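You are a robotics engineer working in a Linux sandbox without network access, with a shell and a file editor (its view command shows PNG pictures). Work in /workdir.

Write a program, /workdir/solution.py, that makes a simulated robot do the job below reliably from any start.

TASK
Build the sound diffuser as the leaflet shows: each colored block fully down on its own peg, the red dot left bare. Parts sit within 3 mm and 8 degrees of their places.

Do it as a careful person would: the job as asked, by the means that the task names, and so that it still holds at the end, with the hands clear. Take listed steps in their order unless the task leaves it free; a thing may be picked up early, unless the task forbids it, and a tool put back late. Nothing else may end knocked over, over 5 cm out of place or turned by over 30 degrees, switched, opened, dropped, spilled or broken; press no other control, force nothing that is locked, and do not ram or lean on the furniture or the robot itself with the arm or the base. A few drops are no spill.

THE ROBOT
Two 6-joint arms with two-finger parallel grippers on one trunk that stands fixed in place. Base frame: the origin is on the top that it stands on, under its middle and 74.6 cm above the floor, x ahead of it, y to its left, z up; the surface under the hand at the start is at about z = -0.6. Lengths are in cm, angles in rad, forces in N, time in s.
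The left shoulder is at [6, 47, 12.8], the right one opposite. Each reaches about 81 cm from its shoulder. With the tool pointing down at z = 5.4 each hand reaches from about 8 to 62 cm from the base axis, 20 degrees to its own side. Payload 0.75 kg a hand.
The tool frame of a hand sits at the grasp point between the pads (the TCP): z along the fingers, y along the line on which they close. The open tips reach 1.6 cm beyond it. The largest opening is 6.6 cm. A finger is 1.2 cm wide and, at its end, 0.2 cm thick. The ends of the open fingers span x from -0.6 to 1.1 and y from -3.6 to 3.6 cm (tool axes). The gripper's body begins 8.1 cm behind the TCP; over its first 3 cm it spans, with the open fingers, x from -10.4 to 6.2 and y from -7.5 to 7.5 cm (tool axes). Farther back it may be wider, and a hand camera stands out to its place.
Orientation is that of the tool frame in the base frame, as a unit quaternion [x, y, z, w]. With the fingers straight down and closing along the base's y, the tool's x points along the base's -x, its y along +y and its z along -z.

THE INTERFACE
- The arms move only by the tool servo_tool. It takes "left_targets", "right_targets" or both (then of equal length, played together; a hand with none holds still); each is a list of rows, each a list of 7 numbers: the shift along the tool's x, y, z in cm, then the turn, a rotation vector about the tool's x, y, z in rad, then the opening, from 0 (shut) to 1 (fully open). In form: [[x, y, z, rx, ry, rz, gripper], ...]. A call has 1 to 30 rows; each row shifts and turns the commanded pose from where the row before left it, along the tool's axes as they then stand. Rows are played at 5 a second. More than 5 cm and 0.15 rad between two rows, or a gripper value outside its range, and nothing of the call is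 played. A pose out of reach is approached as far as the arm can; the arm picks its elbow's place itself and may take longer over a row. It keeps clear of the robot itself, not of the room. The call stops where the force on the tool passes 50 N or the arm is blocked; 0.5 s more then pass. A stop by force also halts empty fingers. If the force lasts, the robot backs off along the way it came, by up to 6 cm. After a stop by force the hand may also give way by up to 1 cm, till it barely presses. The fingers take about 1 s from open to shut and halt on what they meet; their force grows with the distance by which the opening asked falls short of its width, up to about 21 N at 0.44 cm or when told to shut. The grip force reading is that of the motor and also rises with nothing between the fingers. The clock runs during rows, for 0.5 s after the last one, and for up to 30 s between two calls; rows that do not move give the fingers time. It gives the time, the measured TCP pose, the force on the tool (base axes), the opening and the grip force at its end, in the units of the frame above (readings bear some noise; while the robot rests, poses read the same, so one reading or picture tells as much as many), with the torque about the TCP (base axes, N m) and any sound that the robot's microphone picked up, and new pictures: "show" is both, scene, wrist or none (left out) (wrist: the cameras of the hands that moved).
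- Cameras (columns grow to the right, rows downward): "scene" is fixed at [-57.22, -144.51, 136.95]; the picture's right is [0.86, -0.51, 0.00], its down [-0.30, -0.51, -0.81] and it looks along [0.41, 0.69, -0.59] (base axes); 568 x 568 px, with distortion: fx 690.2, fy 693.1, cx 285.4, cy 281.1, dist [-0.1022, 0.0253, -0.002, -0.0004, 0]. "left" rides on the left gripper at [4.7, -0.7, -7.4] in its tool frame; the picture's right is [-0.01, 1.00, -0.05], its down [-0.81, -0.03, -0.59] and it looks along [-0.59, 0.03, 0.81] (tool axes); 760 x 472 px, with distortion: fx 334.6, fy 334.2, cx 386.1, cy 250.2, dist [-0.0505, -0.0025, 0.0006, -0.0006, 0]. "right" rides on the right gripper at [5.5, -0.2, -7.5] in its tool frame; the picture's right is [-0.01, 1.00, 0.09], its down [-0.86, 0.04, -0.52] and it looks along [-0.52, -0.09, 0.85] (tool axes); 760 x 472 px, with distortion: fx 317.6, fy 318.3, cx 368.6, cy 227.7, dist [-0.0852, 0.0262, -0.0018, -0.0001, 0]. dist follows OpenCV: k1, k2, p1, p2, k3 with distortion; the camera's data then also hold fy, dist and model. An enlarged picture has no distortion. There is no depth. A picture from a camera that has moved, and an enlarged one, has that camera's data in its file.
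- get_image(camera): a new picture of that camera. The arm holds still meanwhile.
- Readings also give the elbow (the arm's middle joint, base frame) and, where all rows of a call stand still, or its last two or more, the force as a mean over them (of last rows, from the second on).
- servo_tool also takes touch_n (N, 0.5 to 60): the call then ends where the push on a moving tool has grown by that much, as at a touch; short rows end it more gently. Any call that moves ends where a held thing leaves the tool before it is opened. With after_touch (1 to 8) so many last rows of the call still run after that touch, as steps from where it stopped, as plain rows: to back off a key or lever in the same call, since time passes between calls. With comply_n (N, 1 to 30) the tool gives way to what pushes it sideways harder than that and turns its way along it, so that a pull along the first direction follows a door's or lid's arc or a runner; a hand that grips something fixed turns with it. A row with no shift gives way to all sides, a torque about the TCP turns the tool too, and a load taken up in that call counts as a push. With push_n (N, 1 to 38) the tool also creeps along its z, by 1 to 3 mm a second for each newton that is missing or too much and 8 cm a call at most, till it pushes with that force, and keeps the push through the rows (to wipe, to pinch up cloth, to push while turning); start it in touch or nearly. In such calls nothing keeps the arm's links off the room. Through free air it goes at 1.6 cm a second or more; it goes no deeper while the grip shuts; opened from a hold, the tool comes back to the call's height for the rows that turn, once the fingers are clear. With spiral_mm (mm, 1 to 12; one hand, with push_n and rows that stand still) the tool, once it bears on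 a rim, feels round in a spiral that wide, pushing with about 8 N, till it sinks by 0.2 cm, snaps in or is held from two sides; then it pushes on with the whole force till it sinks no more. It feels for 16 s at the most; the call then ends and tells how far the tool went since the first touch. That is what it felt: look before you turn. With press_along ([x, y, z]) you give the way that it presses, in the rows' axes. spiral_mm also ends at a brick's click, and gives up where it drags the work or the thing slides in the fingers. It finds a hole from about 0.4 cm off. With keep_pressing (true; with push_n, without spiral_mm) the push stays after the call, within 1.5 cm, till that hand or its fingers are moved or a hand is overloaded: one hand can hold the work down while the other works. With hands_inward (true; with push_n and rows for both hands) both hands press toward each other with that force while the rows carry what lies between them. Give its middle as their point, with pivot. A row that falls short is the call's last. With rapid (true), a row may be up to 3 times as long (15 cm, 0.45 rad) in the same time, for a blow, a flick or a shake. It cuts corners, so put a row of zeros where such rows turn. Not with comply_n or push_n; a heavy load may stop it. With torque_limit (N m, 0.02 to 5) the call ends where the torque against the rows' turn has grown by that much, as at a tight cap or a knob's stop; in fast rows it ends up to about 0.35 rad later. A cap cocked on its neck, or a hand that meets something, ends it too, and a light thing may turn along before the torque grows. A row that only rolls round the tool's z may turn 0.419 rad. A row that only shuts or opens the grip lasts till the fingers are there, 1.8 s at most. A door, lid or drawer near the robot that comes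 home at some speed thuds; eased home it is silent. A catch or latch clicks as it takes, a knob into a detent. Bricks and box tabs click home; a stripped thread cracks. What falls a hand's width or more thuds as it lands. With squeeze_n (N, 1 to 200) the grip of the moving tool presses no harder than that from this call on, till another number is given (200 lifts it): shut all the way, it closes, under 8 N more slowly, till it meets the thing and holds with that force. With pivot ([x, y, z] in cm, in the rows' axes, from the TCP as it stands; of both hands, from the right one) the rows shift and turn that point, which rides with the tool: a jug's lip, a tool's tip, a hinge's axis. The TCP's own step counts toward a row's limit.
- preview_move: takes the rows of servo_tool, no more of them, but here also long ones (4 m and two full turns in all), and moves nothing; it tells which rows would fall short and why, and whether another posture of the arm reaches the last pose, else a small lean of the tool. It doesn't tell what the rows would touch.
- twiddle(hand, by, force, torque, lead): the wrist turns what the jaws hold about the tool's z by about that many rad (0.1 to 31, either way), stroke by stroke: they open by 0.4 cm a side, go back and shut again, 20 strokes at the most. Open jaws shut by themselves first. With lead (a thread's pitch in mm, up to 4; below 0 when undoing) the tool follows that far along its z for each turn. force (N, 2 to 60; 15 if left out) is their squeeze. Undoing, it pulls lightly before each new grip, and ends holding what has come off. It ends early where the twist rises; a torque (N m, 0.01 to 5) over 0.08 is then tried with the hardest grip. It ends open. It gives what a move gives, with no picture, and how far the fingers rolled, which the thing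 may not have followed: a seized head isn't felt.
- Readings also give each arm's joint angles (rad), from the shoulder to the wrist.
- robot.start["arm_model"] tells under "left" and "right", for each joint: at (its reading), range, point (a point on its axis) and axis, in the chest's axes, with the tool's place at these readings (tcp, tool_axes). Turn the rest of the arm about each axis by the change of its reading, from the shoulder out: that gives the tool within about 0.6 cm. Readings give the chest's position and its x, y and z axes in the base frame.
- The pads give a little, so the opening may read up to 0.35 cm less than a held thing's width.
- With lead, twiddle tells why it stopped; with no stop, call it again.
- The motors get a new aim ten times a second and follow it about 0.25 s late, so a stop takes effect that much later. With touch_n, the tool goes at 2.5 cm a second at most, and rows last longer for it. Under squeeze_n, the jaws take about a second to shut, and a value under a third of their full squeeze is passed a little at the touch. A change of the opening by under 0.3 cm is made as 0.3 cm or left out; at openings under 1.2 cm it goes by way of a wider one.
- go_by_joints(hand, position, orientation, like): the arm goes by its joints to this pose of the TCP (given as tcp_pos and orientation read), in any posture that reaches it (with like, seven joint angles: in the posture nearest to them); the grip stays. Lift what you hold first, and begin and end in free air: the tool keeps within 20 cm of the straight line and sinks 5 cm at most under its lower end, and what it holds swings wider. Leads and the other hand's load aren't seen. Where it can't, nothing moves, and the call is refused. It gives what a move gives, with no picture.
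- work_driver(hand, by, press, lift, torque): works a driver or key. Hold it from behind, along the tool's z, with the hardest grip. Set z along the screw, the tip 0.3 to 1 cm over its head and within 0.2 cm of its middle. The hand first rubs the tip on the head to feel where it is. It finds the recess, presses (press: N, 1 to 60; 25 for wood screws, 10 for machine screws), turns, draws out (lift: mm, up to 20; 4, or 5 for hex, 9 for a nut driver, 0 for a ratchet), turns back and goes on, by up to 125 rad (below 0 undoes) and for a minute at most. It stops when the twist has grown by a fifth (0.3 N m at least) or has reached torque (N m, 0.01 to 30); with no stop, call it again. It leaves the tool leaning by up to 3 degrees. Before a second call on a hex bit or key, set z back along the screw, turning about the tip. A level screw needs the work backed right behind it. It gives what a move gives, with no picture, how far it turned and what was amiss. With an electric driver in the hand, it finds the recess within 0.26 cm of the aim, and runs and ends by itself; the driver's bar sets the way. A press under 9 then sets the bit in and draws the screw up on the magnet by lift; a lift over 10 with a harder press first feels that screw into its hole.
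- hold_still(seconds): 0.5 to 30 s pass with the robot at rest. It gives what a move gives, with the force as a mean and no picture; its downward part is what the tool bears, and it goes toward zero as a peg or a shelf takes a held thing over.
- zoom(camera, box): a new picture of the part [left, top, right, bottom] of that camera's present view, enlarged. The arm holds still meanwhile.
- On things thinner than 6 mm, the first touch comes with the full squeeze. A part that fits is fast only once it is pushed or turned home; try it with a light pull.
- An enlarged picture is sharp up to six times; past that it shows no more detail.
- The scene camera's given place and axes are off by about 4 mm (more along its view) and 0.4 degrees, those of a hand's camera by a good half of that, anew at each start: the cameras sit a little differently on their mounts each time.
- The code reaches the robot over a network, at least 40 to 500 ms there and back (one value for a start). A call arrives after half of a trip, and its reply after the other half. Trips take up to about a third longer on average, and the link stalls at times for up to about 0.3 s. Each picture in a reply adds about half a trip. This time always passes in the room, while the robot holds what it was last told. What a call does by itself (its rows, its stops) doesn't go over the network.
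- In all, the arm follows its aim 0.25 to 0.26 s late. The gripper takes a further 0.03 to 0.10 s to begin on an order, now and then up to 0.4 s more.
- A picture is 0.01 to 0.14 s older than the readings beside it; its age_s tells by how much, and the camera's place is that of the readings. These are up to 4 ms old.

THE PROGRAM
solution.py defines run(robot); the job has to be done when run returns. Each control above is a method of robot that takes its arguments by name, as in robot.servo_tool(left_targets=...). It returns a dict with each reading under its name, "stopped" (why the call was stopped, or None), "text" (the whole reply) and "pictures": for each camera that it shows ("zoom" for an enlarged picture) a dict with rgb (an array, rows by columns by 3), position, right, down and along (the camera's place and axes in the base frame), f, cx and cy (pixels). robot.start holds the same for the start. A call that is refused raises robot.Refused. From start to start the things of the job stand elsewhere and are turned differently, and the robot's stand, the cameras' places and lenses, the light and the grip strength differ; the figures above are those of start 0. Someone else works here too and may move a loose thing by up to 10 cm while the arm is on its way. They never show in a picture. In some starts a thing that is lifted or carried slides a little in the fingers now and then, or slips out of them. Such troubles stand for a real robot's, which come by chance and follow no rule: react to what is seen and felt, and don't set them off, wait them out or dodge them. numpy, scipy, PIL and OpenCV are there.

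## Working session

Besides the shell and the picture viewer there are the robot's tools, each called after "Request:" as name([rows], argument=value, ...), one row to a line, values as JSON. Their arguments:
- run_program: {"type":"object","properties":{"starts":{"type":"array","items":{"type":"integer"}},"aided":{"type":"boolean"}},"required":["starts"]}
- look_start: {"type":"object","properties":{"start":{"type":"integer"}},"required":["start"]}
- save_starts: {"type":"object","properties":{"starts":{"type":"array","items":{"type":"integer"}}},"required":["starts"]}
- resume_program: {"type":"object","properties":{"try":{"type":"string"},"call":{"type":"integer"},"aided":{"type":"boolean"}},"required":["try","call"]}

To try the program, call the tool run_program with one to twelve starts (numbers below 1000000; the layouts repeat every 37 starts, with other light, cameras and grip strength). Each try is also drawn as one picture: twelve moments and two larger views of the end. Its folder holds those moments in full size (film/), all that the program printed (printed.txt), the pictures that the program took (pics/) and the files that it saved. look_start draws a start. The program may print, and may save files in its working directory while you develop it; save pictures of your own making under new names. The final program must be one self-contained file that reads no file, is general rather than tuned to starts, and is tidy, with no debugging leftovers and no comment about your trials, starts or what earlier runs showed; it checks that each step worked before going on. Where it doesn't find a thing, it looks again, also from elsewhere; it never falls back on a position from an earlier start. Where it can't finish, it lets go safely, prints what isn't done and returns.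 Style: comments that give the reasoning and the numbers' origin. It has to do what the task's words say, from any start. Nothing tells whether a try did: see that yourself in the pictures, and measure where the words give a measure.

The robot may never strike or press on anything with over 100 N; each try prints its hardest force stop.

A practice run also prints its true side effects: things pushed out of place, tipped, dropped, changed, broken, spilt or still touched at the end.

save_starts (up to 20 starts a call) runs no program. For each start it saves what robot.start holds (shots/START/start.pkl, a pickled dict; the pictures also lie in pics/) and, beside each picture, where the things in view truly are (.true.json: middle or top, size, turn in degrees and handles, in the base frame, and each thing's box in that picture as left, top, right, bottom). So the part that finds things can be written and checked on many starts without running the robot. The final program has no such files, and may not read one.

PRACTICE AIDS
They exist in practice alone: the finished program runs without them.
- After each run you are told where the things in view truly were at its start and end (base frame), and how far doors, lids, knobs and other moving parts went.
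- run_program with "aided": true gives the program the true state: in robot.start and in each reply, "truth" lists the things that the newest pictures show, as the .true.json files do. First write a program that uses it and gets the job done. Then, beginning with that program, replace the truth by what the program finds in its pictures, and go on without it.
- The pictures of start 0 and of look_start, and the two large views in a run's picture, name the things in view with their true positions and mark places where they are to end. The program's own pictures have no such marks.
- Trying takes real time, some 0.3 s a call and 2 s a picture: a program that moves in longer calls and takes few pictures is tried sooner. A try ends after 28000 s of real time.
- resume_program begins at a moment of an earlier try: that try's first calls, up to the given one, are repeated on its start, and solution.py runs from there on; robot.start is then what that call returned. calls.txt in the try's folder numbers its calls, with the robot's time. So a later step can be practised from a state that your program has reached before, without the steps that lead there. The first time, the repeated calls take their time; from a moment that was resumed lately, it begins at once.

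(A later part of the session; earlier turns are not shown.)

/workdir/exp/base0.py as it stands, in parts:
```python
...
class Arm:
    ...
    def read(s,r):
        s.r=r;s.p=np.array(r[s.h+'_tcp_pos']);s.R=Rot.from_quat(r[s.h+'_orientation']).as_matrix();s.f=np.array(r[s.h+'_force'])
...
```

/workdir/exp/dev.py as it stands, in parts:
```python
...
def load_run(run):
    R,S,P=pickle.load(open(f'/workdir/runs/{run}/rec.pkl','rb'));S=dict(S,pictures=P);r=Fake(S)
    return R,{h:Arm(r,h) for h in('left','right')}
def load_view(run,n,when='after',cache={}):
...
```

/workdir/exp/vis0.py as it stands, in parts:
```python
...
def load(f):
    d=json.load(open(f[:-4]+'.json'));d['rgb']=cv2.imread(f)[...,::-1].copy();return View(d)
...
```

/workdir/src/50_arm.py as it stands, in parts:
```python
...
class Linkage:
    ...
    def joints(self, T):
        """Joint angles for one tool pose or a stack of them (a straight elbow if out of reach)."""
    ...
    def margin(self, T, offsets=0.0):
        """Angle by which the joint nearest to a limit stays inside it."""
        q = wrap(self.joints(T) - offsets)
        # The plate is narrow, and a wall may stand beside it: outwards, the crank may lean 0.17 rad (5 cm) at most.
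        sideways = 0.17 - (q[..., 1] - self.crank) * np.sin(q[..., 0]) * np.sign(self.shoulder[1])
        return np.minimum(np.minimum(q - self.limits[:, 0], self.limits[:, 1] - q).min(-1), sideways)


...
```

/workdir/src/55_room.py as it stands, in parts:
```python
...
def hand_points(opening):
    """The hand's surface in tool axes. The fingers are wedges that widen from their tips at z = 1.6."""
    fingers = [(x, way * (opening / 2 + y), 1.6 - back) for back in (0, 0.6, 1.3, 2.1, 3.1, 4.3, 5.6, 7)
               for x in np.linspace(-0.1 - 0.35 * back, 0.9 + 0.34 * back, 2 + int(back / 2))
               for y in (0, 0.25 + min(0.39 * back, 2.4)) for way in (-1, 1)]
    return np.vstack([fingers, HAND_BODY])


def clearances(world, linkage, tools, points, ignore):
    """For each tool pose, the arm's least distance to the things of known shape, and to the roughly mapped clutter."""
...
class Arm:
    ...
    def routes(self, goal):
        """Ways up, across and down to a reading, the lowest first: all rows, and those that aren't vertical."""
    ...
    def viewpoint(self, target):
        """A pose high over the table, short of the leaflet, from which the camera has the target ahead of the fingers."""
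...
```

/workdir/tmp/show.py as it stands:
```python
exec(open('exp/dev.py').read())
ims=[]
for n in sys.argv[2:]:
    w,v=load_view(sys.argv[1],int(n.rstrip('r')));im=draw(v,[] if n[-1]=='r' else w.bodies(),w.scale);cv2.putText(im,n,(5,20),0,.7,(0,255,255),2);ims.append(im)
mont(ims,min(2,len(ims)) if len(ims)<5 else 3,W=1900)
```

```bash
cd /workdir && for r in 18 6 1; do echo == $r; grep -E 'MOVE|push|proud' runs/013_start$r/trace.txt | sed -E 's/MOVE (.).* (cream|orange|teal|brown) .*-> (\(.*\)|None).* lean ([-0-9]+).*/\1 \2 \3 \4/' | tr '\n' ' ' | sed -E 's/(proud [^ ]+) /\1\n/g' | cut -c1-230; done; python3 - <<'P'
import pickle
for r,n in ((18,38),(4,47)):
    F,TR=pickle.load(open(f'/workdir/runs/013_start{r}/more.pkl','rb'))
    print([(t['centre'],t['tilt'],t['foot_top_z']) for t in TR[n] if 'cream' in t['name']])
P
python3 tmp/show.py 013_start18 37 38; cp tmp/a.png tmp/b.png; python3 tmp/show.py 013_start6 96 100; python3 -c "
import cv2,numpy as np;cv2.imwrite('tmp/a.png',np.vstack([cv2.imread('tmp/b.png'),cv2.imread('tmp/a.png')]))"
```

```text
== 18
r cream (3, 1) 0   push 0.74/4/8 0.71/9/11 0.60/14/18 0.44/18/20 0.34/22/26 0.07/26/36 -0.11/27/43 -0.10/-5/4 drift 0.20 0.7 stopped in row 1 (right hand): the force on the tool passed its limit at 50 N (the readings are from afte
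  push 0.86/5/1 0.79/10/10 0.57/13/12 0.56/18/19 0.54/23/22 0.52/28/31 0.46/33/36 0.45/38/46 0.45/43/40 drift 0.56 1.1    proud 0.06
l cream (2, 2) 10   push 0.87/5/10 0.86/10/15 0.34/12/19 0.16/16/20 0.06/18/29 0.02/21/31 drift 0.09 0.5    proud 0.09
r cream (0, 0) 20   push 0.77/5/9 0.75/10/16 0.55/14/16 0.19/18/26 0.18/21/25 0.16/24/31 0.08/26/35 -0.06/29/39 -0.28/31/36 -0.55/33/37 drift 0.39 1.2    proud None
l cream (0, 0) 10 l cream (0, 0) 24 
== 6
l cream (0, 0) 10   push 0.92/4/16 0.50/5/13 0.20/7/18 0.00/8/20 -0.01/11/21 drift 0.19 0.6    proud -0.0
r cream (2, 2) 10   push 0.88/3/7 0.70/7/10 0.12/9/10 0.05/12/19 0.04/15/20 drift 0.13 1.0    proud 0.04
r cream (3, 1) 30   push 0.81/4/8 0.58/7/14 0.22/10/14 0.02/12/18 0.02/15/20 drift 0.18 0.7    proud -0.01
l cream (1, 3) -10   push 0.86/5/11 0.64/9/14 0.48/13/17 0.08/15/21 -0.01/17/23 -0.02/20/29 drift 0.05 0.4    proud 0.04
l orange (0, 2) 10   push 0.87/5/10 0.51/7/12 0.21/10/14 0.03/12/16 0.02/15/23 drift 0.18 0.7    proud 0.09
r orange (3, 3) -10   push 0.60/4/11 0.30/7/10 0.04/11/16 0.04/14/21 drift 0.09 0.4    proud -0.0
r orange (2, 0) 10   push 0.94/3/6 0.78/7/11 0.54/10/17 0.09/13/14 0.07/15/27 drift 0.35 1.1    proud 0.16
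  push 0.42/3/7 0.39/8/12 0.39/13/23 0.38/18/27 0.35/23/38 0.34/28/34 0.34/33/39 0.42/-4/-0 drift 0.11 0.3 stopped in row 1 (left hand): the force on the tool passed its limit at 50 N (the readings are from after the stop); the co
  push 0.40/4/7 0.38/9/12 0.37/14/11 0.36/19/15 0.35/24/21 0.35/29/25 0.33/33/42 0.32/38/44 0.40/4/0 drift 0.04 0.4 stopped in row 1 (left hand): the force on the tool passed its limit at 54 N (the readings are from after the stop
l orange (1, 1) 20   push 0.67/4/8 0.21/6/9 0.07/8/16 0.05/11/21 drift 0.21 1.1    proud 0.62
  push 0.57/3/0 0.43/7/4 0.42/12/1 0.38/17/11 0.27/21/18 0.26/26/24 0.25/31/24 0.25/34/27 0.24/39/37 0.24/42/46 drift 0.13 0.6    proud 0.0
r teal (3, 2) 10   push 0.95/5/9 0.68/8/15 0.41/12/12 0.05/15/21 0.04/18/21 drift 0.15 0.8    proud 0.02
l teal (0, 3) 20   push 0.59/3/7 0.22/6/11 0.06/8/12 0.06/11/19 drift 0.24 0.6    proud 0.08
r teal (1, 0) 10 r teal (1, 0) 10 r teal (1, 0) 10 r teal (1, 0) 10 
== 1
r cream (1, 3) 10   push 0.46/1/4 0.03/4/6 0.01/7/17 drift 0.27 1.1    proud 0.04
l cream (3, 1) 20   push 0.46/2/9 0.02/3/10 -0.00/6/16 drift 0.05 0.3    proud 0.01
l cream (2, 2) 0   push 0.49/3/5 0.07/4/6 0.01/7/10 -0.02/9/18 drift 0.17 0.5    proud 0.06
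l cream (0, 0) 10   push 0.55/3/6 0.14/5/8 -0.06/7/13 -0.06/10/14 drift 0.20 0.6    proud 0.03
l orange (1, 1) 10   push 0.56/4/10 0.29/7/10 -0.00/9/15 -0.03/12/20 drift 0.09 1.0    proud 0.04
r orange (3, 3) 10   push 0.59/4/8 0.05/6/12 0.04/9/10 drift 0.05 0.3    proud -0.01
l orange (2, 0) 10   push 0.72/4/8 0.46/6/7 0.12/8/10 0.03/10/15 0.01/13/18 drift 0.17 0.8    proud 0.11
r orange (0, 2) 30   push 0.50/3/9 0.11/7/14 0.09/10/17 drift 0.29 1.1    proud 0.13
  push 0.41/5/1 0.33/10/8 0.23/14/11 0.21/17/14 0.20/20/19 0.20/23/20 0.19/26/25 0.19/29/29 0.19/32/31 0.16/34/37 0.16/37/37 0.15/40/43 drift 0.38 0.8    proud -0.03
l teal (3, 2) 10   push 0.57/3/8 0.12/4/11 0.09/6/16 drift 0.05 0.4    proud 0.11
l teal (1, 0) 0   push 0.37/2/5 0.07/5/8 -0.03/7/13 -0.04/9/18 drift 0.18 0.5    proud 0.05
l teal (2, 1) 0   push 0.65/4/10 0.22/5/10 0.06/7/13 0.02/9/19 0.01/12/21 drift 0.08 0.5    proud 0.05
l teal (0, 3) 20   push 0.47/3/8 0.00/6/7 0.00/9/15 drift 0.16 0.7    proud 0.05
l brown (0, 1) 10   push 0.74/4/6 0.10/4/7 0.04/7/16 0.01/10/18 drift 0.21 1.0    proud 0.17
  push 0.31/3/3 0.27/8/10 0.25/12/16 0.23/17/25 0.23/20/29 0.23/22/34 0.21/25/33 0.21/28/43 0.20/31/40 0.20/33/46 0.29/37/2 0.27/41/7 drift 0.18 0.5    proud 0.15
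  push 0.44/5/-1 0.31/9/4 0.27/14/10 0.26/19/12 0.27/24/17 0.26/29/23 0.24/33/31 0.23/36/28 0.23/39/33 0.23/42/33 drift 0.22 0.6    proud 0.0
r brown (2, 3) 30   push 0.62/4/7 0.03/6/10 0.02/9/15 drift 0.49 1.4    proud 0.12
r brown None 10 
[([40.8, 2.8, 3.4], 0, [1.8, 5.1]), ([33.4, 11.0, 3.8], 12, [1.8, 5.8]), ([36.6, -1.0, 3.4], 0, [1.8, 5.1]), ([5.1, 13.5, 1.5], 0, [-0.1, 3.1])]
[([13.7, 10.7, 1.0], 0, [-0.8, 2.7]), ([27.1, 13.9, 3.5], 11, [1.4, 5.6]), ([16.8, 26.2, 1.0], 0, [-0.8, 2.7])]
```

View /workdir/tmp/a.png

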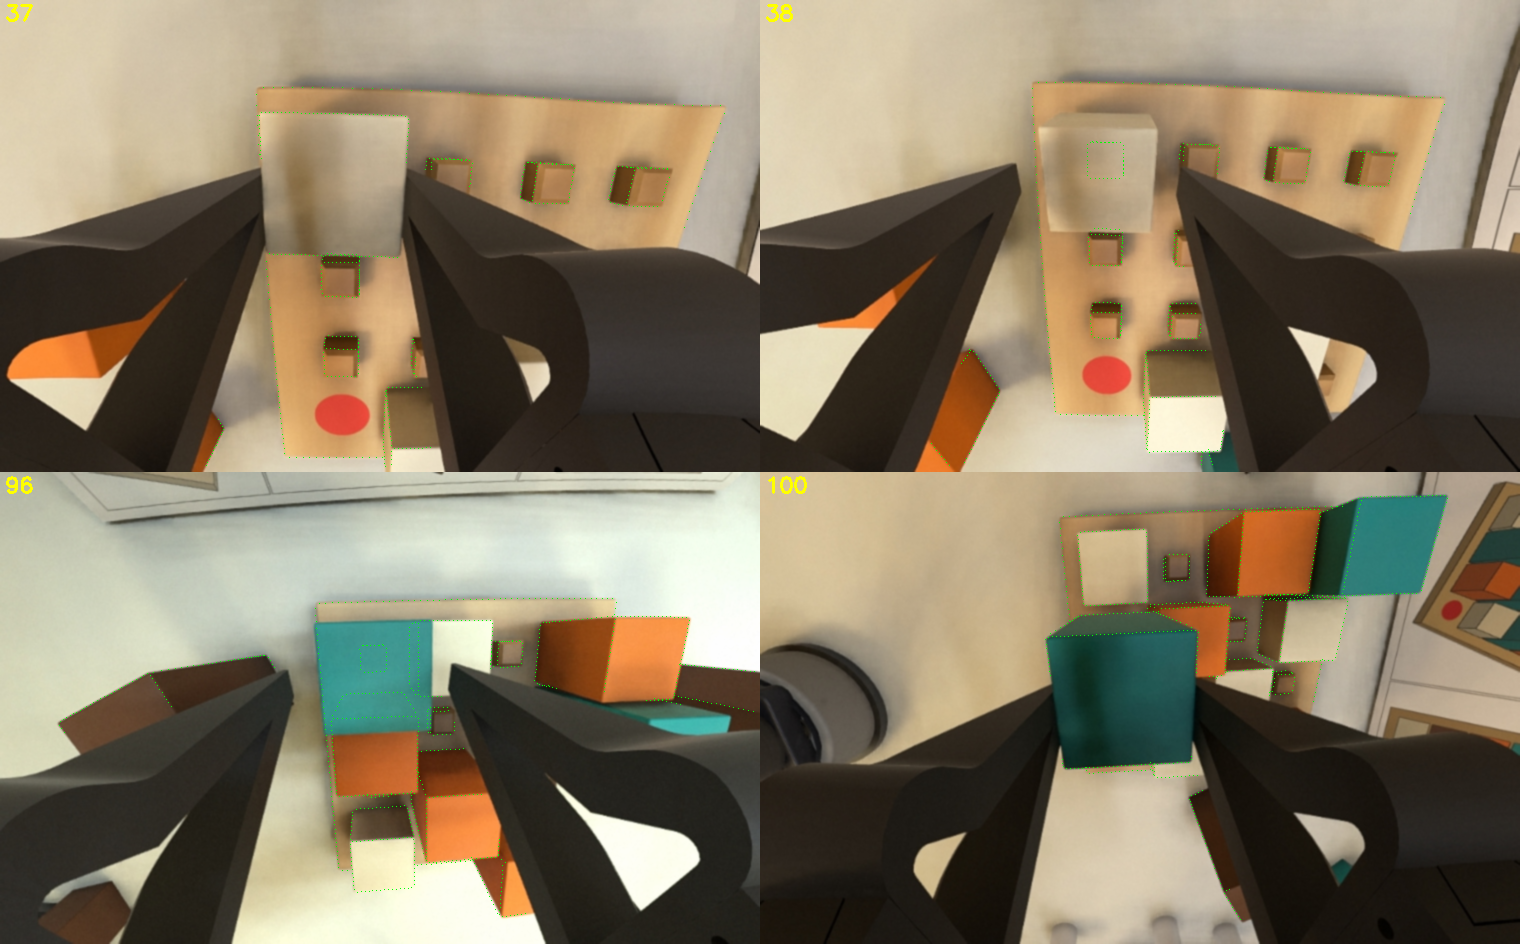

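```bash
cd /workdir && python3 - <<'P'
exec(open('exp/dev.py').read())
F,TR=pickle.load(open('runs/013_start1/more.pkl','rb'))
R,A=load_run('013_start1');L=A['right'].linkage
for f in F[-3:]:
    side,r0,goal,r1,l0,l1,n,f1,f0,g,st=f
    print(side[0],n,r0[:3,3],L.joints(r0),'->',r1[:3,3],L.joints(r1),'goal',L.joints(goal),'lead',(l1*1e3).round(),f1)
w,v=load_view('013_start1',133);a=v.arm
a.drive.reading=F[-1][1]
for rows,across in a.routes(F[-1][2]):
    print(L.joints(np.array(rows))[::3]);break
P
tail -4 runs/013_start1/calls.txt; ls runs/013_start1/film | tail -2
```

```text
r 111 [47.38 -6.77  9.51] [ 0.79  0.91  0.75 -0.07  1.3  -2.82] -> [47.45 -6.65 19.82] [ 0.8   0.98  0.26 -0.07  1.7  -2.85] goal [1.29 0.62 1.19 0.14 1.35 1.31] lead [0. 0. 0. 0. 0. 0.] [6.4, 6.5, 4.7]
r 73 [47.45 -6.65 19.82] [ 0.8   0.98  0.26 -0.07  1.7  -2.85] -> [ 31.38 -45.48  28.16] [ 0.07 -0.17  1.57 -0.01  1.7   0.13] goal [ 0.09 -0.15  1.55 -0.03  1.71  0.15] lead [ 22.   3.  -8. -15.  11.  18.] [9.6, 0.6, 5.2]
l 27 [30.22 44.81 26.18] [ 1.31  1.25  0.   -0.01  2.06  1.31] -> [ 7.43  2.1  31.92] [ 1.72  0.97  0.   -0.64  2.35 -2.43] goal [ 1.47  0.95  0.   -0.14  2.39 -2.28] lead [  57.   72.  -67. -129.   59.   52.] [0.4, -6.6, 4.7]
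[[ 1.31  1.25  0.   -0.01  2.06  1.31]
 [ 1.31  1.21  0.   -0.01  2.1   1.31]
 [ 1.32  1.2   0.   -0.01  2.11  1.24]
 [ 1.33  1.18  0.   -0.02  2.1   0.93]
 [ 1.34  1.16  0.   -0.03  2.1   0.61]
 [ 1.35  1.14  0.   -0.04  2.1   0.29]
 [ 1.37  1.12  0.   -0.05  2.1  -0.02]
 [ 1.38  1.09  0.   -0.06  2.1  -0.34]
 [ 1.39  1.06  0.   -0.07  2.1  -0.66]
 [ 1.41  1.03  0.   -0.08  2.11 -0.97]
 [ 1.42  1.    0.   -0.09  2.12 -1.29]
 [ 1.44  0.96  0.   -0.1   2.13 -1.6 ]
 [ 1.46  0.92  0.   -0.11  2.15 -1.92]
 [ 1.47  0.73  0.3  -0.11  2.02 -2.2 ]
 [ 1.47  0.91  0.   -0.13  2.27 -2.26]
 [ 1.47  0.95  0.   -0.14  2.39 -2.28]]
649 1024.5 s servo_tool
650 1027.9 s servo_tool
651 1034.2 s servo_tool
652 1035.5 s servo_tool
10_929s.png
11_1036s.png
```

```bash
cd /workdir && python3 - <<'P'
exec(open('exp/dev.py').read())
R,A=load_run('013_start1')
for side in A:
  a=A[side];print(side)
  for x in range(60,-6,-10): print(x,' '.join('%5.2f'%a.linkage.margin(a.viewpoint((x,y))) for y in range(45,-36,-8)))
P
```

```text
left
60  0.16  0.14  0.20  0.35  0.29  0.39  0.48  0.44  0.39  0.36  0.32
50  0.17  0.17  0.24  0.26  0.38  0.24  0.38  0.45  0.40  0.36  0.32
40  0.17  0.18  0.21  0.28  0.37  0.40  0.25  0.41  0.42  0.37  0.32
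30  0.16  0.12  0.10  0.23  0.30  0.38  0.40  0.31  0.47  0.41  0.35
20  0.10  0.14  0.11  0.14  0.13  0.29  0.44  0.23  0.42  0.43  0.37
10  0.13  0.10  0.14  0.12  0.23  0.16  0.37  0.19  0.40  0.45  0.38
0  0.09  0.10  0.15  0.15  0.19  0.21  0.26  0.16  0.38  0.48  0.41
right
60  0.27  0.30  0.33  0.37  0.41  0.44  0.48  0.39  0.38  0.21  0.14
50  0.26  0.29  0.33  0.37  0.42  0.47  0.35  0.20  0.24  0.26  0.17
40  0.26  0.30  0.34  0.39  0.45  0.36  0.17  0.32  0.24  0.20  0.19
30  0.28  0.32  0.37  0.44  0.41  0.23  0.36  0.27  0.21  0.11  0.10
20  0.29  0.34  0.39  0.47  0.35  0.11  0.35  0.11  0.18  0.08  0.12
10  0.30  0.35  0.41  0.48  0.30  0.36  0.29  0.24  0.12  0.11  0.10
0  0.33  0.38  0.44  0.45  0.24  0.38  0.24  0.23  0.10  0.17  0.10
```

```bash
cd /workdir && python3 - <<'P'
exec(open('exp/dev.py').read())
F,TR=pickle.load(open('runs/013_start1/more.pkl','rb'))
R,A=load_run('013_start1');a=A['left'];L=a.linkage
side,r0,goal,r1,l0,l1,n,f1,f0,g,st=F[-1]
print(L.joints(r0),L.joints(goal),L.joints(r1),l1,goal,r1,f1,sep='\n')
w,v=load_view('013_start1',133)
print(clearances(w,L,np.array([goal,r1]),hand_points(6.6),[]))
P
cp runs/013_start1/film/11_1036s.png tmp/a.png
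```

```text
[ 0.04 -0.16  1.63 -0.16  1.71  0.02]
[-1.43  0.44  0.79  0.04  1.7   1.2 ]
[-1.76  0.44  0.83  0.51  1.73  0.92]
[ 0.06  0.07 -0.07 -0.13  0.06  0.05]
[[ 0.87  0.49  0.07 13.03]
 [ 0.49 -0.84 -0.21  2.07]
 [-0.04  0.22 -0.97 31.34]
 [ 0.    0.    0.    1.  ]]
[[ 0.77  0.45  0.46  7.43]
 [ 0.58 -0.79 -0.19  2.1 ]
 [ 0.27  0.41 -0.87 31.92]
 [ 0.    0.    0.    1.  ]]
[0.4, -6.6, 4.7]
(array([ 4.  , -2.36]), array([3.5, 3.5]))
```

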